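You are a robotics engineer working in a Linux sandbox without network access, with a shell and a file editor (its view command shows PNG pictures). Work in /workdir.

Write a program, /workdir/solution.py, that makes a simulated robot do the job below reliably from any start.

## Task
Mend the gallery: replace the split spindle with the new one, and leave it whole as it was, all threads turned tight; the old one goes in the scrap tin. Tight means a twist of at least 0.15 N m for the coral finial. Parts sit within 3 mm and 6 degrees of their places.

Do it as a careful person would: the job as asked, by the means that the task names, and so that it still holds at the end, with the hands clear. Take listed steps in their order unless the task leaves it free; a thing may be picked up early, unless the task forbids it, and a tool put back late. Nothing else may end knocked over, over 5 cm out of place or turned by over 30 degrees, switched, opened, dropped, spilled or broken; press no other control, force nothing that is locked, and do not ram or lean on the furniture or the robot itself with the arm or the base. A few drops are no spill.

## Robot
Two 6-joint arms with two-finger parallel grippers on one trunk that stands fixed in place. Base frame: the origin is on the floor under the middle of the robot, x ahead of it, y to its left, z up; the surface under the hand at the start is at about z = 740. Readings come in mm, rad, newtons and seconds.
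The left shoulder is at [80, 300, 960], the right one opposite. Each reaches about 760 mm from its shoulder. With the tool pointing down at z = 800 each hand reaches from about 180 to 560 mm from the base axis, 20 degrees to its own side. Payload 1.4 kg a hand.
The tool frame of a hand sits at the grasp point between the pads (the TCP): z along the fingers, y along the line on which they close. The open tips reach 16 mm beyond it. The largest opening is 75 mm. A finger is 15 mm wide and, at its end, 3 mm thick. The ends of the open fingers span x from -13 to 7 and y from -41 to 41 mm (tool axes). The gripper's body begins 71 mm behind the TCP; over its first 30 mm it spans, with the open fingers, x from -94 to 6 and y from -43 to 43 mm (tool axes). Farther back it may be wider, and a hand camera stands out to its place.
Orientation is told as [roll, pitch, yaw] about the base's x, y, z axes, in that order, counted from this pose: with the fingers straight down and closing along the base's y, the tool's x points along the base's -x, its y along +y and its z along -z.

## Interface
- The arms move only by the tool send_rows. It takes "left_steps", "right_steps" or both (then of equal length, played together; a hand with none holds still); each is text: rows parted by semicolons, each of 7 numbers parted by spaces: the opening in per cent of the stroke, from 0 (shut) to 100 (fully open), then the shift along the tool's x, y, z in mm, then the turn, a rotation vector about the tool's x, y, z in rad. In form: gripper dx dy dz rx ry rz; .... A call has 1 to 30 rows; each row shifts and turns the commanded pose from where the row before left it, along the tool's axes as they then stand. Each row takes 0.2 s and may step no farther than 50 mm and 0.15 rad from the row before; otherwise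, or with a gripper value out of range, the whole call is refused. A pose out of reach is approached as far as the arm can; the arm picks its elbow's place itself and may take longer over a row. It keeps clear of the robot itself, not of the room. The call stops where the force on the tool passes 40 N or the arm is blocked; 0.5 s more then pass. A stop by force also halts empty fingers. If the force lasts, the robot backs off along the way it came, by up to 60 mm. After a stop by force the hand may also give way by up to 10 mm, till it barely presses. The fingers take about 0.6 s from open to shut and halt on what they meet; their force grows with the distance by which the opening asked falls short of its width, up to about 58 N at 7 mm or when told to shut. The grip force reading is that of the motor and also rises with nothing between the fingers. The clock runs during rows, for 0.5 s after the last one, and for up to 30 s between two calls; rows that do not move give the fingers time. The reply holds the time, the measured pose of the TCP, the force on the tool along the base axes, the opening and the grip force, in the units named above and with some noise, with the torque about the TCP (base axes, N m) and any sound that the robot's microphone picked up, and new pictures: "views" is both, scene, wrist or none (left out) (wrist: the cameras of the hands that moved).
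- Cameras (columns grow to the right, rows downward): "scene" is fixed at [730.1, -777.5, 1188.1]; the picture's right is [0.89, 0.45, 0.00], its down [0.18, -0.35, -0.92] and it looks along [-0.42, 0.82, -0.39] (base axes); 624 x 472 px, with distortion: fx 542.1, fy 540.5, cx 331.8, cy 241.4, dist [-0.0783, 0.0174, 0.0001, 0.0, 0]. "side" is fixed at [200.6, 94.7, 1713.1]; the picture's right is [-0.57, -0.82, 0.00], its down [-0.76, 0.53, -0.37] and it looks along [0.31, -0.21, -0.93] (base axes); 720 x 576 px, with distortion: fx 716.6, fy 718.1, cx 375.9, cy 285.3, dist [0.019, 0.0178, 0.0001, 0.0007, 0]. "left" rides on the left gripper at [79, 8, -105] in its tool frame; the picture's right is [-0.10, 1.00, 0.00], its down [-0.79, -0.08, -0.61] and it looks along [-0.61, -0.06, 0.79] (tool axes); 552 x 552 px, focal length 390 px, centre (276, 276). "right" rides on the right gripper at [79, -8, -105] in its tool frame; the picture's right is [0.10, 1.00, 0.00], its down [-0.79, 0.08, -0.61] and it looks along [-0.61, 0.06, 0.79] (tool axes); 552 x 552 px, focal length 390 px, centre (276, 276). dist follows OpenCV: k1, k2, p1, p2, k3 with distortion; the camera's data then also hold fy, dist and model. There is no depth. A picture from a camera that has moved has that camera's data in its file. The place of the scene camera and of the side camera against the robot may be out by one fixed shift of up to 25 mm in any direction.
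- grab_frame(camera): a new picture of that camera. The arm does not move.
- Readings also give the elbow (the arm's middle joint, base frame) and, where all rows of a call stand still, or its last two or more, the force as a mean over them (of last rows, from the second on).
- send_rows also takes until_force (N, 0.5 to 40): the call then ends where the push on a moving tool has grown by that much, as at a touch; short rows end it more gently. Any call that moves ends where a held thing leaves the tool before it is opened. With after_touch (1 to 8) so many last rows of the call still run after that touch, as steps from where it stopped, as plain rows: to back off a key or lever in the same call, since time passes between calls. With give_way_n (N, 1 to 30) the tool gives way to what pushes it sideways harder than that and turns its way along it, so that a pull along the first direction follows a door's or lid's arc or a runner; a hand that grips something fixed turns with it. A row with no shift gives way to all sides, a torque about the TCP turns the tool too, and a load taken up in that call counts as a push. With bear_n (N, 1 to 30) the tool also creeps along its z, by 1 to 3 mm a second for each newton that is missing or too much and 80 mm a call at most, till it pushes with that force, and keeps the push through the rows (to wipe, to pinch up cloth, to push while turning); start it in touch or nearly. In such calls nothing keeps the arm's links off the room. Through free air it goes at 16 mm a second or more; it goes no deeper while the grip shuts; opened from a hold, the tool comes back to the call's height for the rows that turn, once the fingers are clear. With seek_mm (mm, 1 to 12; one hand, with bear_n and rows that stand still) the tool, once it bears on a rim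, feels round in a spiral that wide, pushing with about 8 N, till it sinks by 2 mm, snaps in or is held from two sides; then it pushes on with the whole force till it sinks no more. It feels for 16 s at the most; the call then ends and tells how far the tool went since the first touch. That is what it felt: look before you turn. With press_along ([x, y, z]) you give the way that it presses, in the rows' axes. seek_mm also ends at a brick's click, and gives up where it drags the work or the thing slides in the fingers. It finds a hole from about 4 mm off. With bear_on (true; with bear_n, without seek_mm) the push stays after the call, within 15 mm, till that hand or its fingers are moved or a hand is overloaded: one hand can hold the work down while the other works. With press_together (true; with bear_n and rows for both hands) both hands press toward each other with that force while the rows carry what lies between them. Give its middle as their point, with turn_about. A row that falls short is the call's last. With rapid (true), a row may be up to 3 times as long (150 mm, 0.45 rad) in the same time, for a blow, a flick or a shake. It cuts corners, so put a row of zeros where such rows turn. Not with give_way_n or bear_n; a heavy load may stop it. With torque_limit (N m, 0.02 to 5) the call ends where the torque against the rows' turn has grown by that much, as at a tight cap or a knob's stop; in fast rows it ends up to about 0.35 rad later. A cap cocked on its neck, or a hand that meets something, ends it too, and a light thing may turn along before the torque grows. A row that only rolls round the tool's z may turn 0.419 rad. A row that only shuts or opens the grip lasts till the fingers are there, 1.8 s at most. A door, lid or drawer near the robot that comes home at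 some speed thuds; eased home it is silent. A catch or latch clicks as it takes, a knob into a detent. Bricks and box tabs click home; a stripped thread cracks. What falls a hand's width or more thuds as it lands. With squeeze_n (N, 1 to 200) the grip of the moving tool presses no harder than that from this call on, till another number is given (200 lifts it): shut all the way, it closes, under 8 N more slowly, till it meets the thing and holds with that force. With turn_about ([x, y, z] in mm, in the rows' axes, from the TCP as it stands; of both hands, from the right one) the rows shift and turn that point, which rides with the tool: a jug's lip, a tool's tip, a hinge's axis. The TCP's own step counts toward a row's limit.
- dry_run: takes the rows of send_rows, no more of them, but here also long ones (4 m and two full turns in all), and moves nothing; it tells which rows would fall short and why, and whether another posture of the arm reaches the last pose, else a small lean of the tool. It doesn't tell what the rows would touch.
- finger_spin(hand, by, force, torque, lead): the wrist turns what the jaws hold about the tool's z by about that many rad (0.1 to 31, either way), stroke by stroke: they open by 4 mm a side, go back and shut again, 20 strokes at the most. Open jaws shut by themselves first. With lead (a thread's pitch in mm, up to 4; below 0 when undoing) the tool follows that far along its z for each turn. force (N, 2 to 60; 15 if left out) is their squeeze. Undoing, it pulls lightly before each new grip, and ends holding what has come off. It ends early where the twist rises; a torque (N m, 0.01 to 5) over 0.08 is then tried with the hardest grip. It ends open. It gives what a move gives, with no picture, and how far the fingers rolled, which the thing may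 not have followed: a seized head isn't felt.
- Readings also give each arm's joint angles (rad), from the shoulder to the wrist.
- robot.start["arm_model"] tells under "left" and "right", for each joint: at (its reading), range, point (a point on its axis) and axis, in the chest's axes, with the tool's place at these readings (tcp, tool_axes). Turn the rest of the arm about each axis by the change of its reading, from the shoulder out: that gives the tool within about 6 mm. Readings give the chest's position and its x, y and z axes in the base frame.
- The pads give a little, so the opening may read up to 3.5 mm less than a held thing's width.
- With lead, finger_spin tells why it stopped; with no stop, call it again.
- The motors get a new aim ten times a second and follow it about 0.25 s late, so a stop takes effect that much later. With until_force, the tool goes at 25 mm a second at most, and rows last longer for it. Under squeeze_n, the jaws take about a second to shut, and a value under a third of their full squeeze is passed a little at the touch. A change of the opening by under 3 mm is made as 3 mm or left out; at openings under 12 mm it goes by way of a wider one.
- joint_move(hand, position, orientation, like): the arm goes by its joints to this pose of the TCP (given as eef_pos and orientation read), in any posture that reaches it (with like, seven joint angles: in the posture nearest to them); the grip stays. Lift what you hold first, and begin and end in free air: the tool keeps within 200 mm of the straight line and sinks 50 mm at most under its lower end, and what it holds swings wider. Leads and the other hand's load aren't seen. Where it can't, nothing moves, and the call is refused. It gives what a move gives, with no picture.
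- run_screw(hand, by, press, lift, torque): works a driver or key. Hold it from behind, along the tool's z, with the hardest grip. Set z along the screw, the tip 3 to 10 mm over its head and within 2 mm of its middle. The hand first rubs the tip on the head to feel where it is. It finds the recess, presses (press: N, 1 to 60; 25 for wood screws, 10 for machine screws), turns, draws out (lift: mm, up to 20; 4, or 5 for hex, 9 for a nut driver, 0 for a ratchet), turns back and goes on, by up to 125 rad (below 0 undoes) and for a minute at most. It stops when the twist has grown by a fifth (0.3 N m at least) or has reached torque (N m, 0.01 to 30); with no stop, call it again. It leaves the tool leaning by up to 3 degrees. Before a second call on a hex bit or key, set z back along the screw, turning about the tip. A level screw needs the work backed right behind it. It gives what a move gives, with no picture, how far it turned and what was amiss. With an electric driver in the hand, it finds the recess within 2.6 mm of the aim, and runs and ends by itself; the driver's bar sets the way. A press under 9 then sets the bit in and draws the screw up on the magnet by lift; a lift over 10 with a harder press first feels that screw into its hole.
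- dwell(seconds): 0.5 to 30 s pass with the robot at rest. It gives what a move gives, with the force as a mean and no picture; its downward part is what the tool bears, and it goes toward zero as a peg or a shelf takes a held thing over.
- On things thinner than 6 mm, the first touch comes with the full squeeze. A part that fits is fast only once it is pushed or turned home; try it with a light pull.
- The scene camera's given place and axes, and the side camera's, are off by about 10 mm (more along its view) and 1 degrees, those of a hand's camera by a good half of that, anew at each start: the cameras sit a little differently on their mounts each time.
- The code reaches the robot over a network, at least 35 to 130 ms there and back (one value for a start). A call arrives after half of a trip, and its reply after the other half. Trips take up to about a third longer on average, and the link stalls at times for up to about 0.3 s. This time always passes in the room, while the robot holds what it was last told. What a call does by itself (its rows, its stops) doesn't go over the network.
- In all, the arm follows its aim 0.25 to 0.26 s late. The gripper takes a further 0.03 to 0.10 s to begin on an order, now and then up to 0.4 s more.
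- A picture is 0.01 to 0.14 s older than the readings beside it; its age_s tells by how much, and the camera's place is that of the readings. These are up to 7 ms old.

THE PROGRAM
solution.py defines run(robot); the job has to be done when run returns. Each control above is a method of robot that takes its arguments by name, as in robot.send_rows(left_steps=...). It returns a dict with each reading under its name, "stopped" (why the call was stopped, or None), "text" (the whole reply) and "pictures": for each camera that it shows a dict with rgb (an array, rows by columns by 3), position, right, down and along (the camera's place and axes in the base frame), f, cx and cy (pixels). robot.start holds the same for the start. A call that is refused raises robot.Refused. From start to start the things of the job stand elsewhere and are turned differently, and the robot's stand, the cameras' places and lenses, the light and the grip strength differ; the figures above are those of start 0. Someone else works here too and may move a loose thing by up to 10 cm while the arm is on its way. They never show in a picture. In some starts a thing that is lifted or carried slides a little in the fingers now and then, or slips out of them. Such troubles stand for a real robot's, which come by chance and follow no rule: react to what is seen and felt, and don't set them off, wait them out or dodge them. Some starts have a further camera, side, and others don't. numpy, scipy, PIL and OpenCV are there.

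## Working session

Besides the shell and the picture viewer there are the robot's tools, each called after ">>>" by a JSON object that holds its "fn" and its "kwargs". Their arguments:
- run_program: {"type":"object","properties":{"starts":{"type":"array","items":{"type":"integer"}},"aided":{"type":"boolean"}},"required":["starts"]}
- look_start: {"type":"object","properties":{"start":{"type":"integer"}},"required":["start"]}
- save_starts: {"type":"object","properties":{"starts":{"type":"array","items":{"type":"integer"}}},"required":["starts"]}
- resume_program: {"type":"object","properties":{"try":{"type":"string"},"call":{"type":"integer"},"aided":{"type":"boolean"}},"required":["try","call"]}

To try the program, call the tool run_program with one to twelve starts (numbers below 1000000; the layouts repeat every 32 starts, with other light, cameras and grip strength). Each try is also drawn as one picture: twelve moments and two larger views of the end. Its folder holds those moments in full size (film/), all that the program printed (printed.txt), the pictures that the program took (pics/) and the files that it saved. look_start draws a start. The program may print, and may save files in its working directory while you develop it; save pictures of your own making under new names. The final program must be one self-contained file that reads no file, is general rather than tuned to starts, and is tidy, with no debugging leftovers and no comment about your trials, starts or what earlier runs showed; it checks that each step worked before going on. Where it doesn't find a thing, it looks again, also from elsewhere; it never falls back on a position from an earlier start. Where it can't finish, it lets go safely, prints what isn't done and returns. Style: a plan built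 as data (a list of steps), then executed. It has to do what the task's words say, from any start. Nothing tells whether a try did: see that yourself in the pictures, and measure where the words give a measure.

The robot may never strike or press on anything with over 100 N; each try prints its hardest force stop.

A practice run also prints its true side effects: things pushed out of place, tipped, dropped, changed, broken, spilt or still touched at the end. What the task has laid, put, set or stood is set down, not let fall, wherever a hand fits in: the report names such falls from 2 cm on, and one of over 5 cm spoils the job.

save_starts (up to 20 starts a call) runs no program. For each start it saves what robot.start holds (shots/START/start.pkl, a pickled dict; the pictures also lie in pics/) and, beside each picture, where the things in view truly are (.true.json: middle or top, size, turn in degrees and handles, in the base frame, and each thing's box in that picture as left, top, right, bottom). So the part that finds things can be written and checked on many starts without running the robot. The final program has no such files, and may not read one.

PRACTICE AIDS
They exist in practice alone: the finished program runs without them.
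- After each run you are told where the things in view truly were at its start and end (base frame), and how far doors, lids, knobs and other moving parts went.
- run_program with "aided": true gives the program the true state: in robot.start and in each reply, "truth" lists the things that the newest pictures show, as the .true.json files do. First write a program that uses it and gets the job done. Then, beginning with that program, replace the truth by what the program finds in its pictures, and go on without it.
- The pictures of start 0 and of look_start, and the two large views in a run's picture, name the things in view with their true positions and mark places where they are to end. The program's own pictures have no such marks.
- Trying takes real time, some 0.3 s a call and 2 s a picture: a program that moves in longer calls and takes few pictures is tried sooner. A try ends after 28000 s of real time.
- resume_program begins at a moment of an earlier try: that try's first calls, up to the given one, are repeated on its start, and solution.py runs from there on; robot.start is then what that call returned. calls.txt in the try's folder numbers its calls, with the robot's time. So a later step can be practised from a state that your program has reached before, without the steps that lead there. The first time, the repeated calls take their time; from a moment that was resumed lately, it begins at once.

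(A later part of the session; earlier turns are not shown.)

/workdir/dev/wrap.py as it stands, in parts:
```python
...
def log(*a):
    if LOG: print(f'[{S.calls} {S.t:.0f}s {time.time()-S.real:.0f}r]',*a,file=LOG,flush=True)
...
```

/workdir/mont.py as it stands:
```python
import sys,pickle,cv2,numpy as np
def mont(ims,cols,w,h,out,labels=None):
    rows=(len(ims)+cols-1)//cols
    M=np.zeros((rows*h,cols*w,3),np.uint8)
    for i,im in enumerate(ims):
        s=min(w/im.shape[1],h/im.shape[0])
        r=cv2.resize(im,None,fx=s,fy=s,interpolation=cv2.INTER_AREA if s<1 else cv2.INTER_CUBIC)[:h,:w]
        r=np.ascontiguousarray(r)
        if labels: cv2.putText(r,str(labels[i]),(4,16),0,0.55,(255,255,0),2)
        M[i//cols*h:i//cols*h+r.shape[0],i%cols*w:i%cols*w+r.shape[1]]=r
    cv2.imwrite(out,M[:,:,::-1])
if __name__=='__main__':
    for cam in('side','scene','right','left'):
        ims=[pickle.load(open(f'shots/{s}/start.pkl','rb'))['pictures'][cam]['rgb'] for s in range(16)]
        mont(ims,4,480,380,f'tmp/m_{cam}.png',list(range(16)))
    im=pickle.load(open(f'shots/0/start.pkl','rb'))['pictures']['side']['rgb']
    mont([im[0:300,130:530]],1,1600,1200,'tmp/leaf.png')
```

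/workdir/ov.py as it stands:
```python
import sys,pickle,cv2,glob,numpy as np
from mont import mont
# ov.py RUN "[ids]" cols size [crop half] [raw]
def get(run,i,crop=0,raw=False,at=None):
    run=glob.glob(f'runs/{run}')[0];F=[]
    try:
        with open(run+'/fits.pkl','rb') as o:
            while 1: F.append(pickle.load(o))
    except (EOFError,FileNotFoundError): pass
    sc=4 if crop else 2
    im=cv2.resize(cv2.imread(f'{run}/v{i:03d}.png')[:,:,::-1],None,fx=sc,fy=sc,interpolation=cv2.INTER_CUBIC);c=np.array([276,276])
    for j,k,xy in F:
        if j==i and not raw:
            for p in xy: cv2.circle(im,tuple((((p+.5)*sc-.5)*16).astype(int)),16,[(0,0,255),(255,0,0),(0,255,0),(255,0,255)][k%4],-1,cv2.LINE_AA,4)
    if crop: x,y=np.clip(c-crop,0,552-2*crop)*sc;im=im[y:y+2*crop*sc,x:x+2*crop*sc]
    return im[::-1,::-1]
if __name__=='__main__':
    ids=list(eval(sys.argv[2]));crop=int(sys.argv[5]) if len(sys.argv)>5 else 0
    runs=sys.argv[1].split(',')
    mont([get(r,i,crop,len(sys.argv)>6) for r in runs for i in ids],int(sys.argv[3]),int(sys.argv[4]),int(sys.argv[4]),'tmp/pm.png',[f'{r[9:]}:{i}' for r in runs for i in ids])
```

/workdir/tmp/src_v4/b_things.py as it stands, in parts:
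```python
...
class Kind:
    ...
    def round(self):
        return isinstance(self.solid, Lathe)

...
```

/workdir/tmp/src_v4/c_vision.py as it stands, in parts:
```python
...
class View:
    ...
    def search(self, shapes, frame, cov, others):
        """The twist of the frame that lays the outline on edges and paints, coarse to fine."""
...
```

>>> {"fn": "run_program", "kwargs": {"starts": [256,257,258,259,260,262,263,264,269,279], "aided": true}}

```text
start 256: the program ran to its end; ended at 940 s after 429 calls; force stops 0; side effects: ga split0 was dropped, not set down; picture: runs/023_start256/film.png
truly, at the start (base frame, mm): spindle middle [508.0, -70.0, 822.0], turned -90.0 degrees; spindle middle [488.0, -425.0, 796.0], turned -90.0 degrees; spindle middle [508.0, -160.0, 822.0], turned -90.0 degrees; spindle middle [508.0, -205.0, 822.0], turned -90.0 degrees; spindle middle [508.0, -250.0, 822.0], turned -90.0 degrees; gallery rail middle [508.0, -160.0, 859.0], turned -90.0 degrees; oak capping strip middle [508.0, -160.0, 870.0], turned -90.0 degrees; brass collar middle [508.0, -20.0, 878.0], turned -90.0 degrees; brass collar middle [508.0, -300.0, 878.0], turned -90.0 degrees; coral finial middle [508.0, -20.0, 899.0], turned -90.0 degrees; coral finial middle [508.0, -300.0, 899.0], turned -90.0 degrees; split spindle middle [508.0, -115.0, 822.0], turned -90.0 degrees; scrap tray top [528.0, 140.0, 756.0], turned -90.0 degrees; repair work board middle [443.0, -160.0, 753.0], turned -90.0 degrees; dresser gallery middle [473.0, -160.0, 822.0], turned -90.0 degrees; scrap tin middle [528.0, 140.0, 764.0], turned -90.0 degrees
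truly, at the end (base frame, mm): spindle middle [555.0, -70.0, 782.0], turned -96.0 degrees; spindle middle [402.0, -432.0, 760.0], turned -30.0 degrees; spindle middle [509.0, -160.0, 822.0], turned -88.0 degrees; spindle middle [440.0, -204.0, 810.0], turned -86.0 degrees; spindle middle [510.0, -250.0, 822.0], turned -90.0 degrees; gallery rail middle [462.0, -154.0, 799.0], turned -92.0 degrees; oak capping strip middle [391.0, -151.0, 762.0], turned -89.0 degrees; brass collar middle [378.0, 50.0, 755.0], turned -74.0 degrees; brass collar middle [441.0, -361.0, 755.0], turned -94.0 degrees; coral finial middle [418.0, 23.0, 767.0], turned -12.0 degrees; coral finial middle [358.0, -304.0, 769.0], turned -67.0 degrees; split spindle middle [486.0, -76.0, 800.0], turned -176.0 degrees; scrap tray top [528.0, 140.0, 756.0], turned -90.0 degrees; dresser gallery middle [474.0, -160.0, 822.0], turned -90.0 degrees; scrap tin middle [528.0, 140.0, 764.0], turned -90.0 degrees; repair work board middle [443.0, -160.0, 753.0], turned -90.0 degrees

start 257: the program ran to its end; ended at 786 s after 373 calls; force stops 0; side effects: ga split0 was dropped, not set down; picture: runs/023_start257/film.png
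truly, at the start (base frame, mm): spindle middle [338.0, 239.0, 822.0], turned -45.0 degrees; spindle middle [575.0, -26.0, 796.0], turned -45.0 degrees; spindle middle [402.0, 175.0, 822.0], turned -45.0 degrees; spindle middle [433.0, 144.0, 822.0], turned -45.0 degrees; spindle middle [465.0, 112.0, 822.0], turned -45.0 degrees; gallery rail middle [402.0, 175.0, 859.0], turned -45.0 degrees; oak capping strip middle [402.0, 175.0, 870.0], turned -45.0 degrees; brass collar middle [303.0, 274.0, 878.0], turned -45.0 degrees; brass collar middle [501.0, 76.0, 878.0], turned -45.0 degrees; coral finial middle [303.0, 274.0, 899.0], turned -45.0 degrees; coral finial middle [501.0, 76.0, 899.0], turned -45.0 degrees; split spindle middle [370.0, 207.0, 822.0], turned -45.0 degrees; scrap tray top [204.0, 402.0, 756.0], turned -45.0 degrees; gallery leaflet middle [545.0, 358.0, 873.0], turned -47.0 degrees; dresser gallery middle [377.0, 151.0, 822.0], turned -45.0 degrees; repair work board middle [356.0, 129.0, 753.0], turned -45.0 degrees
truly, at the end (base frame, mm): spindle middle [338.0, 239.0, 822.0], turned -45.0 degrees; spindle middle [377.0, 56.0, 771.0], turned 45.0 degrees; spindle middle [402.0, 176.0, 822.0], turned -45.0 degrees; spindle middle [434.0, 144.0, 822.0], turned -45.0 degrees; spindle middle [465.0, 104.0, 823.0], turned -90.0 degrees; gallery rail middle [325.0, 86.0, 764.0], turned -45.0 degrees; oak capping strip middle [388.0, 149.0, 801.0], turned -46.0 degrees; brass collar middle [357.0, 162.0, 795.0], turned -64.0 degrees; brass collar middle [499.0, 32.0, 763.0], turned 79.0 degrees; coral finial middle [311.0, 174.0, 807.0], turned -149.0 degrees; coral finial middle [522.0, -24.0, 767.0], turned -160.0 degrees; split spindle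 middle [247.0, 305.0, 760.0], turned -173.0 degrees; scrap tray top [204.0, 402.0, 756.0], turned -45.0 degrees; repair work board middle [356.0, 129.0, 753.0], turned -45.0 degrees; dresser gallery middle [377.0, 151.0, 822.0], turned -45.0 degrees; gallery leaflet middle [545.0, 358.0, 873.0], turned -47.0 degrees

start 258: the program ran to its end; ended at 727 s after 326 calls; force stops 0; side effects: ga split0 was dropped, not set down; picture: runs/023_start258/film.png
truly, at the start (base frame, mm): spindle middle [458.0, -70.0, 822.0], turned -90.0 degrees; spindle middle [438.0, -425.0, 796.0], turned -90.0 degrees; spindle middle [458.0, -160.0, 822.0], turned -90.0 degrees; spindle middle [458.0, -205.0, 822.0], turned -90.0 degrees; spindle middle [458.0, -250.0, 822.0], turned -90.0 degrees; gallery rail middle [458.0, -160.0, 859.0], turned -90.0 degrees; oak capping strip middle [458.0, -160.0, 870.0], turned -90.0 degrees; brass collar middle [458.0, -20.0, 878.0], turned -90.0 degrees; brass collar middle [458.0, -300.0, 878.0], turned -90.0 degrees; coral finial middle [458.0, -20.0, 899.0], turned -90.0 degrees; coral finial middle [458.0, -300.0, 899.0], turned -90.0 degrees; split spindle middle [458.0, -115.0, 822.0], turned -90.0 degrees; scrap tray top [478.0, 140.0, 756.0], turned -90.0 degrees; dresser gallery middle [423.0, -160.0, 822.0], turned -90.0 degrees; repair work board middle [393.0, -160.0, 753.0], turned -90.0 degrees; scrap tin middle [478.0, 140.0, 764.0], turned -90.0 degrees
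truly, at the end (base frame, mm): spindle middle [458.0, -70.0, 822.0], turned -90.0 degrees; spindle middle [384.0, -330.0, 788.0], turned -73.0 degrees; spindle middle [458.0, -160.0, 822.0], turned -90.0 degrees; spindle middle [458.0, -205.0, 822.0], turned -90.0 degrees; spindle middle [458.0, -250.0, 822.0], turned -90.0 degrees; gallery rail middle [338.0, -147.0, 765.0], turned -90.0 degrees; oak capping strip middle [424.0, -163.0, 796.0], turned -89.0 degrees; brass collar middle [374.0, 71.0, 755.0], turned -83.0 degrees; brass collar middle [406.0, -384.0, 755.0], turned -17.0 degrees; coral finial middle [300.0, 37.0, 764.0], turned 75.0 degrees; coral finial middle [372.0, -408.0, 764.0], turned -31.0 degrees; split spindle middle [512.0, 148.0, 763.0], turned 22.0 degrees; scrap tray top [478.0, 140.0, 756.0], turned -90.0 degrees; repair work board middle [393.0, -160.0, 753.0], turned -90.0 degrees; dresser gallery middle [423.0, -160.0, 822.0], turned -90.0 degrees; gallery leaflet middle [687.0, -169.0, 873.0], turned -90.0 degrees

start 259: the program ran to its end; ended at 788 s after 342 calls; force stops 0; side effects: ga finial0 on the floor; ga split0 was dropped, not set down; picture: runs/023_start259/film.png
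truly, at the start (base frame, mm): spindle middle [408.0, 80.0, 822.0], turned -90.0 degrees; spindle middle [388.0, -275.0, 796.0], turned -90.0 degrees; spindle middle [408.0, -10.0, 822.0], turned -90.0 degrees; spindle middle [408.0, -55.0, 822.0], turned -90.0 degrees; spindle middle [408.0, -100.0, 822.0], turned -90.0 degrees; gallery rail middle [408.0, -10.0, 859.0], turned -90.0 degrees; oak capping strip middle [408.0, -10.0, 870.0], turned -90.0 degrees; brass collar middle [408.0, 130.0, 878.0], turned -90.0 degrees; brass collar middle [408.0, -150.0, 878.0], turned -90.0 degrees; coral finial middle [408.0, 130.0, 899.0], turned -90.0 degrees; coral finial middle [408.0, -150.0, 899.0], turned -90.0 degrees; split spindle middle [408.0, 35.0, 822.0], turned -90.0 degrees; scrap tray top [428.0, 290.0, 756.0], turned -90.0 degrees; scrap tin middle [428.0, 290.0, 764.0], turned -90.0 degrees; paint-spattered t-shirt middle [675.0, 364.0, 780.0], its own corners (two of the hem, then the upper outer ends) [[557.0, 373.0, 742.0], [686.0, 383.0, 741.0], [573.0, 258.0, 741.0], [602.0, 433.0, 741.0]], the middle of its top edge [808.0, 338.0, 746.0], 13% lying open; repair work board middle [343.0, -10.0, 753.0], turned -90.0 degrees
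truly, at the end (base frame, mm): spindle middle [410.0, 80.0, 822.0], turned -91.0 degrees; spindle middle [332.0, -223.0, 760.0], turned 41.0 degrees; spindle middle [409.0, -10.0, 822.0], turned -90.0 degrees; spindle middle [409.0, -55.0, 822.0], turned -90.0 degrees; spindle middle [409.0, -100.0, 822.0], turned -90.0 degrees; gallery rail middle [298.0, -27.0, 763.0], turned -90.0 degrees; oak capping strip middle [370.0, -10.0, 796.0], turned -88.0 degrees; brass collar middle [348.0, 195.0, 755.0], turned -63.0 degrees; brass collar middle [259.0, -196.0, 755.0], turned -78.0 degrees; coral finial middle [253.0, 454.0, 17.0], turned 29.0 degrees; coral finial middle [321.0, -249.0, 764.0], turned -140.0 degrees; split spindle middle [397.0, 90.0, 805.0], turned -61.0 degrees; scrap tray top [428.0, 290.0, 756.0], turned -90.0 degrees; repair work board middle [343.0, -10.0, 753.0], turned -90.0 degrees; dresser gallery middle [375.0, -10.0, 822.0], turned -90.0 degrees; scrap tin middle [428.0, 290.0, 764.0], turned -90.0 degrees

start 260: the program ran to its end; ended at 718 s after 303 calls; force stops 0; side effects: ga split0 was dropped, not set down; picture: runs/023_start260/film.png
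truly, at the start (base frame, mm): spindle middle [373.0, 204.0, 822.0], turned -45.0 degrees; spindle middle [610.0, -62.0, 796.0], turned -45.0 degrees; spindle middle [437.0, 140.0, 822.0], turned -45.0 degrees; spindle middle [469.0, 108.0, 822.0], turned -45.0 degrees; spindle middle [501.0, 76.0, 822.0], turned -45.0 degrees; gallery rail middle [437.0, 140.0, 859.0], turned -45.0 degrees; oak capping strip middle [437.0, 140.0, 870.0], turned -45.0 degrees; brass collar middle [338.0, 239.0, 878.0], turned -45.0 degrees; brass collar middle [536.0, 41.0, 878.0], turned -45.0 degrees; coral finial middle [338.0, 239.0, 899.0], turned -45.0 degrees; coral finial middle [536.0, 41.0, 899.0], turned -45.0 degrees; split spindle middle [405.0, 172.0, 822.0], turned -45.0 degrees; scrap tray top [239.0, 366.0, 756.0], turned -45.0 degrees; gallery leaflet middle [582.0, 327.0, 873.0], turned -44.0 degrees; scrap tin middle [239.0, 366.0, 764.0], turned -45.0 degrees; dresser gallery middle [412.0, 115.0, 822.0], turned -45.0 degrees
truly, at the end (base frame, mm): spindle middle [374.0, 203.0, 822.0], turned -45.0 degrees; spindle middle [553.0, -110.0, 760.0], turned -38.0 degrees; spindle middle [437.0, 139.0, 822.0], turned -45.0 degrees; spindle middle [469.0, 107.0, 822.0], turned -45.0 degrees; spindle middle [500.0, 76.0, 822.0], turned -45.0 degrees; gallery rail middle [340.0, 41.0, 775.0], turned -46.0 degrees; oak capping strip middle [412.0, 113.0, 801.0], turned -49.0 degrees; brass collar middle [387.0, 124.0, 795.0], turned -113.0 degrees; brass collar middle [522.0, -35.0, 755.0], turned -117.0 degrees; coral finial middle [259.0, 129.0, 764.0], turned -53.0 degrees; coral finial middle [488.0, -116.0, 764.0], turned 46.0 degrees; split spindle middle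 [391.0, 355.0, 748.0], turned -136.0 degrees; scrap tray top [239.0, 366.0, 756.0], turned -45.0 degrees; repair work board middle [391.0, 94.0, 753.0], turned -45.0 degrees; dresser gallery middle [412.0, 115.0, 822.0], turned -45.0 degrees; scrap tin middle [239.0, 366.0, 764.0], turned -45.0 degrees

start 262: the program ran to its end; ended at 761 s after 341 calls; force stops 0; side effects: ga split0 was dropped, not set down; picture: runs/023_start262/film.png
truly, at the start (base frame, mm): spindle middle [408.0, 30.0, 822.0], turned -90.0 degrees; spindle middle [388.0, -325.0, 796.0], turned -90.0 degrees; spindle middle [408.0, -60.0, 822.0], turned -90.0 degrees; spindle middle [408.0, -105.0, 822.0], turned -90.0 degrees; spindle middle [408.0, -150.0, 822.0], turned -90.0 degrees; gallery rail middle [408.0, -60.0, 859.0], turned -90.0 degrees; oak capping strip middle [408.0, -60.0, 870.0], turned -90.0 degrees; brass collar middle [408.0, 80.0, 878.0], turned -90.0 degrees; brass collar middle [408.0, -200.0, 878.0], turned -90.0 degrees; coral finial middle [408.0, 80.0, 899.0], turned -90.0 degrees; coral finial middle [408.0, -200.0, 899.0], turned -90.0 degrees; split spindle middle [408.0, -15.0, 822.0], turned -90.0 degrees; scrap tray top [428.0, 240.0, 756.0], turned -90.0 degrees; scrap tin middle [428.0, 240.0, 764.0], turned -90.0 degrees; dresser gallery middle [373.0, -60.0, 822.0], turned -90.0 degrees; repair work board middle [343.0, -60.0, 753.0], turned -90.0 degrees
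truly, at the end (base frame, mm): spindle middle [409.0, 30.0, 822.0], turned -90.0 degrees; spindle middle [390.0, -13.0, 800.0], turned -47.0 degrees; spindle middle [409.0, -60.0, 822.0], turned -90.0 degrees; spindle middle [409.0, -105.0, 822.0], turned -90.0 degrees; spindle middle [409.0, -150.0, 822.0], turned -90.0 degrees; gallery rail middle [293.0, -42.0, 763.0], turned -90.0 degrees; oak capping strip middle [336.0, -39.0, 796.0], turned -90.0 degrees; brass collar middle [353.0, 134.0, 755.0], turned -13.0 degrees; brass collar middle [381.0, -227.0, 755.0], turned -90.0 degrees; coral finial middle [260.0, 154.0, 767.0], turned 63.0 degrees; coral finial middle [251.0, -228.0, 765.0], turned -59.0 degrees; split spindle middle [294.0, 198.0, 760.0], turned 61.0 degrees; scrap tray top [428.0, 240.0, 756.0], turned -90.0 degrees; dresser gallery middle [374.0, -60.0, 822.0], turned -90.0 degrees; repair work board middle [343.0, -60.0, 753.0], turned -90.0 degrees; gallery leaflet middle [661.0, -55.0, 873.0], turned -88.0 degrees

start 263: the program ran to its end; ended at 760 s after 340 calls; force stops 0; side effects: ga rail is still touched; picture: runs/023_start263/film.png
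truly, at the start (base frame, mm): spindle middle [408.0, -20.0, 822.0], turned -90.0 degrees; spindle middle [388.0, -375.0, 796.0], turned -90.0 degrees; spindle middle [408.0, -110.0, 822.0], turned -90.0 degrees; spindle middle [408.0, -155.0, 822.0], turned -90.0 degrees; spindle middle [408.0, -200.0, 822.0], turned -90.0 degrees; gallery rail middle [408.0, -110.0, 859.0], turned -90.0 degrees; oak capping strip middle [408.0, -110.0, 870.0], turned -90.0 degrees; brass collar middle [408.0, 30.0, 878.0], turned -90.0 degrees; brass collar middle [408.0, -250.0, 878.0], turned -90.0 degrees; coral finial middle [408.0, 30.0, 899.0], turned -90.0 degrees; coral finial middle [408.0, -250.0, 899.0], turned -90.0 degrees; split spindle middle [408.0, -65.0, 822.0], turned -90.0 degrees; scrap tray top [428.0, 190.0, 756.0], turned -90.0 degrees; scrap tin middle [428.0, 190.0, 764.0], turned -90.0 degrees; repair work board middle [343.0, -110.0, 753.0], turned -90.0 degrees; dresser gallery middle [373.0, -110.0, 822.0], turned -90.0 degrees
truly, at the end (base frame, mm): spindle middle [409.0, -20.0, 822.0], turned -90.0 degrees; spindle middle [388.0, -375.0, 796.0], turned -90.0 degrees; spindle middle [409.0, -110.0, 822.0], turned -90.0 degrees; spindle middle [409.0, -155.0, 822.0], turned -90.0 degrees; spindle middle [409.0, -200.0, 822.0], turned -90.0 degrees; gallery rail middle [409.0, -109.0, 910.0], turned -90.0 degrees; oak capping strip middle [256.0, -112.0, 774.0], turned -85.0 degrees; brass collar middle [367.0, 77.0, 755.0], turned 89.0 degrees; brass collar middle [287.0, -349.0, 755.0], turned 95.0 degrees; coral finial middle [326.0, -27.0, 804.0], turned -160.0 degrees; coral finial middle [266.0, 73.0, 769.0], turned -48.0 degrees;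 split spindle middle [409.0, -65.0, 822.0], turned -90.0 degrees; scrap tray top [428.0, 190.0, 756.0], turned -90.0 degrees; dresser gallery middle [374.0, -110.0, 822.0], turned -90.0 degrees; repair work board middle [343.0, -110.0, 753.0], turned -90.0 degrees; gallery leaflet middle [636.0, -77.0, 873.0], turned -89.0 degrees

start 264: the program ran to its end; ended at 712 s after 307 calls; force stops 0; side effects: ga split0 was dropped, not set down; picture: runs/023_start264/film.png
truly, at the start (base frame, mm): spindle middle [458.0, -20.0, 822.0], turned -90.0 degrees; spindle middle [438.0, -375.0, 796.0], turned -90.0 degrees; spindle middle [458.0, -110.0, 822.0], turned -90.0 degrees; spindle middle [458.0, -155.0, 822.0], turned -90.0 degrees; spindle middle [458.0, -200.0, 822.0], turned -90.0 degrees; gallery rail middle [458.0, -110.0, 859.0], turned -90.0 degrees; oak capping strip middle [458.0, -110.0, 870.0], turned -90.0 degrees; brass collar middle [458.0, 30.0, 878.0], turned -90.0 degrees; brass collar middle [458.0, -250.0, 878.0], turned -90.0 degrees; coral finial middle [458.0, 30.0, 899.0], turned -90.0 degrees; coral finial middle [458.0, -250.0, 899.0], turned -90.0 degrees; split spindle middle [458.0, -65.0, 822.0], turned -90.0 degrees; scrap tray top [478.0, 190.0, 756.0], turned -90.0 degrees; scrap tin middle [478.0, 190.0, 764.0], turned -90.0 degrees; repair work board middle [393.0, -110.0, 753.0], turned -90.0 degrees; dresser gallery middle [423.0, -110.0, 822.0], turned -90.0 degrees
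truly, at the end (base frame, mm): spindle middle [460.0, -20.0, 822.0], turned -90.0 degrees; spindle middle [398.0, -91.0, 800.0], turned -3.0 degrees; spindle middle [460.0, -110.0, 822.0], turned -90.0 degrees; spindle middle [460.0, -155.0, 822.0], turned -90.0 degrees; spindle middle [460.0, -200.0, 822.0], turned -90.0 degrees; gallery rail middle [346.0, -98.0, 763.0], turned -91.0 degrees; oak capping strip middle [422.0, -110.0, 796.0], turned -90.0 degrees; brass collar middle [432.0, 61.0, 755.0], turned 79.0 degrees; brass collar middle [346.0, -211.0, 756.0], turned 17.0 degrees; coral finial middle [348.0, 114.0, 764.0], turned 179.0 degrees; coral finial middle [302.0, -405.0, 767.0], turned 113.0 degrees; split spindle middle [356.0, 78.0, 760.0], turned 101.0 degrees; scrap tray top [478.0, 190.0, 756.0], turned -90.0 degrees; dresser gallery middle [425.0, -110.0, 822.0], turned -90.0 degrees; repair work board middle [393.0, -110.0, 753.0], turned -90.0 degrees; gallery leaflet middle [687.0, -79.0, 873.0], turned -87.0 degrees

start 269: the program ran to its end; ended at 834 s after 369 calls; force stops 0; side effects: none; picture: runs/023_start269/film.png
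truly, at the start (base frame, mm): spindle middle [458.0, 30.0, 822.0], turned -90.0 degrees; spindle middle [438.0, -325.0, 796.0], turned -90.0 degrees; spindle middle [458.0, -60.0, 822.0], turned -90.0 degrees; spindle middle [458.0, -105.0, 822.0], turned -90.0 degrees; spindle middle [458.0, -150.0, 822.0], turned -90.0 degrees; gallery rail middle [458.0, -60.0, 859.0], turned -90.0 degrees; oak capping strip middle [458.0, -60.0, 870.0], turned -90.0 degrees; brass collar middle [458.0, 80.0, 878.0], turned -90.0 degrees; brass collar middle [458.0, -200.0, 878.0], turned -90.0 degrees; coral finial middle [458.0, 80.0, 899.0], turned -90.0 degrees; coral finial middle [458.0, -200.0, 899.0], turned -90.0 degrees; split spindle middle [458.0, -15.0, 822.0], turned -90.0 degrees; scrap tray top [478.0, 240.0, 756.0], turned -90.0 degrees; scrap tin middle [478.0, 240.0, 764.0], turned -90.0 degrees; repair work board middle [393.0, -60.0, 753.0], turned -90.0 degrees; dresser gallery middle [423.0, -60.0, 822.0], turned -90.0 degrees
truly, at the end (base frame, mm): spindle middle [459.0, 30.0, 822.0], turned -90.0 degrees; spindle middle [367.0, -286.0, 760.0], turned -123.0 degrees; spindle middle [459.0, -60.0, 822.0], turned -90.0 degrees; spindle middle [459.0, -105.0, 822.0], turned -90.0 degrees; spindle middle [459.0, -150.0, 822.0], turned -90.0 degrees; gallery rail middle [342.0, -46.0, 763.0], turned -90.0 degrees; oak capping strip middle [411.0, -42.0, 800.0], turned -90.0 degrees; brass collar middle [419.0, 92.0, 795.0], turned -165.0 degrees; brass collar middle [419.0, -235.0, 755.0], turned -76.0 degrees; coral finial middle [354.0, 162.0, 769.0], turned -99.0 degrees; coral finial middle [310.0, -221.0, 764.0], turned -101.0 degrees; split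 spindle middle [445.0, 69.0, 807.0], turned -149.0 degrees; scrap tray top [478.0, 240.0, 756.0], turned -90.0 degrees; repair work board middle [393.0, -60.0, 753.0], turned -90.0 degrees; dresser gallery middle [424.0, -60.0, 822.0], turned -90.0 degrees; duster middle [722.0, -413.0, 758.0], its own corners [[782.0, -384.0, 741.0], [857.0, -455.0, 751.0], [649.0, -509.0, 741.0], [640.0, -297.0, 741.0]], 27% lying open

start 279: the program ran to its end; ended at 831 s after 385 calls; force stops 0; side effects: ga split0 was dropped, not set down; picture: runs/023_start279/film.png
truly, at the start (base frame, mm): spindle middle [508.0, -120.0, 822.0], turned -90.0 degrees; spindle middle [488.0, -475.0, 796.0], turned -90.0 degrees; spindle middle [508.0, -210.0, 822.0], turned -90.0 degrees; spindle middle [508.0, -255.0, 822.0], turned -90.0 degrees; spindle middle [508.0, -300.0, 822.0], turned -90.0 degrees; gallery rail middle [508.0, -210.0, 859.0], turned -90.0 degrees; oak capping strip middle [508.0, -210.0, 870.0], turned -90.0 degrees; brass collar middle [508.0, -70.0, 878.0], turned -90.0 degrees; brass collar middle [508.0, -350.0, 878.0], turned -90.0 degrees; coral finial middle [508.0, -70.0, 899.0], turned -90.0 degrees; coral finial middle [508.0, -350.0, 899.0], turned -90.0 degrees; split spindle middle [508.0, -165.0, 822.0], turned -90.0 degrees; scrap tray top [528.0, 90.0, 756.0], turned -90.0 degrees; scrap tin middle [528.0, 90.0, 764.0], turned -90.0 degrees; paint-spattered t-shirt middle [775.0, 164.0, 780.0], its own corners (two of the hem, then the upper outer ends) [[657.0, 173.0, 742.0], [786.0, 183.0, 741.0], [673.0, 58.0, 741.0], [702.0, 233.0, 741.0]], the middle of its top edge [908.0, 138.0, 746.0], 13% lying open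; corner block middle [545.0, -850.0, 747.0], turned -90.0 degrees
truly, at the end (base frame, mm): spindle middle [508.0, -120.0, 822.0], turned -90.0 degrees; spindle middle [631.0, -232.0, 748.0], turned -158.0 degrees; spindle middle [508.0, -210.0, 822.0], turned -90.0 degrees; spindle middle [508.0, -255.0, 822.0], turned -90.0 degrees; spindle middle [508.0, -300.0, 822.0], turned -90.0 degrees; gallery rail middle [471.0, -209.0, 811.0], turned -91.0 degrees; oak capping strip middle [391.0, -204.0, 762.0], turned -88.0 degrees; brass collar middle [484.0, -29.0, 755.0], turned -85.0 degrees; brass collar middle [446.0, -479.0, 755.0], turned -163.0 degrees; coral finial middle [416.0, -35.0, 767.0], turned 8.0 degrees; coral finial middle [474.0, -365.0, 804.0], turned -86.0 degrees; split spindle middle [604.0, -148.0, 759.0], turned -87.0 degrees; scrap tray top [528.0, 90.0, 756.0], turned -90.0 degrees; dresser gallery middle [473.0, -210.0, 822.0], turned -90.0 degrees; repair work board middle [443.0, -210.0, 753.0], turned -90.0 degrees; gallery leaflet middle [748.0, -220.0, 873.0], turned -90.0 degrees
```

```bash
cd /workdir; cat > dev/landed.py <<'E'
import re,glob,sys,collections
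R=collections.defaultdict(list)
for d in sorted(glob.glob(f'/workdir/runs/{sys.argv[1]}_*')):
    at=None
    for l in open(d+'/log.txt'):
        if 'DROP' in l: at=[round(float(x)) for x in l.split('at [')[1].strip(' ]\n').split()]
        if 'LANDED' in l:
            n=re.search(r'LANDED (.*?) [\(\[]',l).group(1);v=re.findall(r'-?\d+',l.split(n)[1].replace('.0',''))
            R[n.split()[-1] if 'spindle' not in n else n].append(f"{d[-3:]}:{v[-1]} z{at[2] if at else '?'}>{','.join(v[:3])} t{v[3] if len(v)>3 else '?'}");at=None
for k,v in R.items(): print(k,' | '.join(v))
E
python3 dev/landed.py 023; grep -h TROUBLE runs/023*/log.txt | cut -d']' -f2 | sort | uniq -c
```

```text
finial 256:28 z58>197,-69,17 t0 | 256:35 z58>200,-66,17 t0 | 256:43 z163>144,-150,17 t180 | 256:91 z73>-183,-90,15 t137 | 257:29 z79>204,-139,17 t0 | 257:36 z164>226,-56,15 t137 | 257:68 z94>-64,-64,55 t137 | 258:25 z138>249,-83,12 t75 | 258:52 z176>-197,-158,12 t73 | 259:24 z165>234,-89,13 t90 | 259:64 z161>-464,-155,-735 t0 | 260:31 z169>216,-144,12 t75 | 260:56 z90>-117,-62,57 t0 | 260:62 z86>-112,-56,57 t0 | 262:24 z190>168,-157,13 t90 | 262:46 z39>-189,-105,17 t0 | 262:53 z113>-214,-148,15 t137 | 263:24 z162>185,-54,17 t0 | 263:31 z26>203,-93,17 t0 | 263:37 z90>-183,-142,17 t0 | 263:78 z94>-191,-61,17 t0 | 263:86 z88>-99,-51,57 t0 | 263:95 z157>-81,-84,52 t74 | 264:24 z196>295,-156,15 t137 | 264:69 z138>-194,-115,12 t74 | 269:24 z168>163,-148,12 t75 | 269:66 z113>-187,-65,17 t0 | 269:73 z165>-222,-104,17 t180 | 279:26 z38>195,-60,17 t0 | 279:33 z186>152,-32,52 t74 | 279:80 z77>-180,-100,15 t137
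collar 256:51 z173>182,-64,3 t0 | 256:60 z29>195,-66,3 t0 | 256:69 z67>201,-67,3 t0 | 256:100 z72>-209,-125,3 t0 | 256:109 z80>-214,-123,3 t0 | 256:118 z24>-210,-130,3 t0 | 257:43 z29>209,-133,3 t0 | 257:52 z173>170,-33,11 t90 | 257:74 z132>25,-69,43 t0 | 257:83 z153>-23,-41,43 t0 | 258:31 z71>224,-52,3 t180 | 258:58 z52>-208,-87,3 t0 | 258:67 z24>-259,-128,3 t0 | 258:76 z122>-231,-84,3 t0 | 259:30 z?>181,-156,3 t0 | 259:39 z61>198,-138,3 t0 | 259:48 z145>186,-149,3 t0 | 259:71 z33>-197,-127,3 t0 | 259:80 z155>-155,-30,43 t0 | 259:89 z121>-205,-60,3 t0 | 260:40 z188>184,-64,3 t180 | 260:70 z148>-24,-47,43 t0 | 262:30 z175>167,-27,3 t0 | 262:59 z139>-203,-54,3 t0 | 262:66 z164>-145,-34,43 t0 | 262:75 z126>-194,-55,3 t0 | 263:43 z207>149,-32,43 t0 | 263:52 z112>122,-81,43 t0 | 263:61 z187>239,-121,3 t0 | 263:104 z126>-187,-41,3 t180 | 264:31 z56>199,-143,3 t0 | 264:40 z161>144,-26,43 t0 | 264:49 z76>101,-112,3 t180 | 264:78 z165>-171,-26,3 t180 | 269:30 z118>250,-101,3 t0 | 269:39 z119>251,-101,3 t0 | 269:48 z171>175,-39,3 t180 | 269:79 z75>-176,-137,3 t0 | 269:88 z110>-185,-122,3 t0 | 269:97 z146>-152,-39,43 t0 | 279:40 z80>185,-69,3 t0 | 279:49 z168>158,9,126 t0 | 279:58 z152>269,-62,3 t0 | 279:86 z55>-202,-133,3 t0 | 279:92 z55>-201,-134,3 t0 | 279:101 z124>-181,-24,3 t0
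cap 256:125 z44>-9,-118,10 t161 | 257:91 z109>9,-29,50 t23 | 258:82 z?>0,0,118 t0 | 258:88 z151>3,-34,44 t0 | 259:95 z163>-0,-38,44 t180 | 260:77 z154>1,-37,50 t22 | 262:83 z152>-21,-72,44 t0 | 263:110 z78>2,-152,22 t90 | 264:84 z106>0,-36,44 t180 | 269:104 z97>-18,-47,48 t1 | 279:107 z131>-6,-117,10 t162
rail 256:132 z155>-6,-46,47 t180 | 257:97 z62>-2,-149,15 t0 | 257:104 z84>3,-143,15 t0 | 257:111 z108>8,-117,12 t31 | 258:95 z54>-13,-120,13 t123 | 259:102 z157>17,-110,11 t90 | 260:84 z85>0,-139,23 t4 | 262:90 z88>-8,-129,15 t0 | 262:98 z64>-18,-115,11 t90 | 264:90 z63>-12,-112,11 t2 | 269:110 z54>-14,-116,11 t90 | 279:116 z155>-1,-37,59 t4
split spindle 256:141 z155>-84,-22,48 t90 | 257:119 z139>-202,-18,8 t90 | 258:103 z63>-308,54,11 t90 | 259:111 z107>-100,-11,53 t101 | 260:91 z85>-185,120,-4 t90 | 262:105 z74>-258,-114,8 t90 | 264:98 z103>-188,-102,8 t90 | 269:119 z100>-129,-13,55 t105 | 279:124 z118>-62,96,7 t90
new spindle 256:148 z113>-90,47,30 t134 | 257:126 z123>66,-102,19 t90 | 258:110 z84>170,-74,36 t30 | 259:118 z81>213,-76,8 t90 | 260:100 z98>259,-95,8 t90 | 262:113 z72>-47,-18,48 t90 | 264:105 z89>-19,-60,48 t90 | 269:125 z79>226,-91,8 t90 | 279:132 z136>22,123,-4 t90
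    116  TROUBLE induced drop
      3  TROUBLE no hand can move the cap
      1  TROUBLE no hand can move the rail
      1  TROUBLE no hand can move the right collar
      1  TROUBLE stopped in row 17 (right hand): the held thing left the tool; the commanded pose is now the measured one
      1  TROUBLE stopped in row 7 (right hand): the held thing left the tool; the commanded pose is now the measured one
      1  TROUBLE the hand cannot put the rail there
      2  TROUBLE the left collar is not where it should be
      1  TROUBLE the left finial is not where it should be
```

```bash
cd /workdir; cat > ovm.py <<'E'
import sys
from ov import *
# ovm.py RUN "259:95 264:84" cols size [crop] [raw]
L=[x.split(':') for x in sys.argv[2].split()];crop=int(sys.argv[5]) if len(sys.argv)>5 else 0
mont([get(f'{sys.argv[1]}_start{s}',int(i),crop,len(sys.argv)>6) for s,i in L],int(sys.argv[3]),int(sys.argv[4]),int(sys.argv[4]),'tmp/pm.png',[f'{s}:{i}' for s,i in L])
E
python3 ovm.py 023 "259:95 258:88 256:125 263:110 256:132 258:95 259:102 257:111 264:90 260:91 259:111 258:110" 4 430 0 raw
```

```text
(no output)
```

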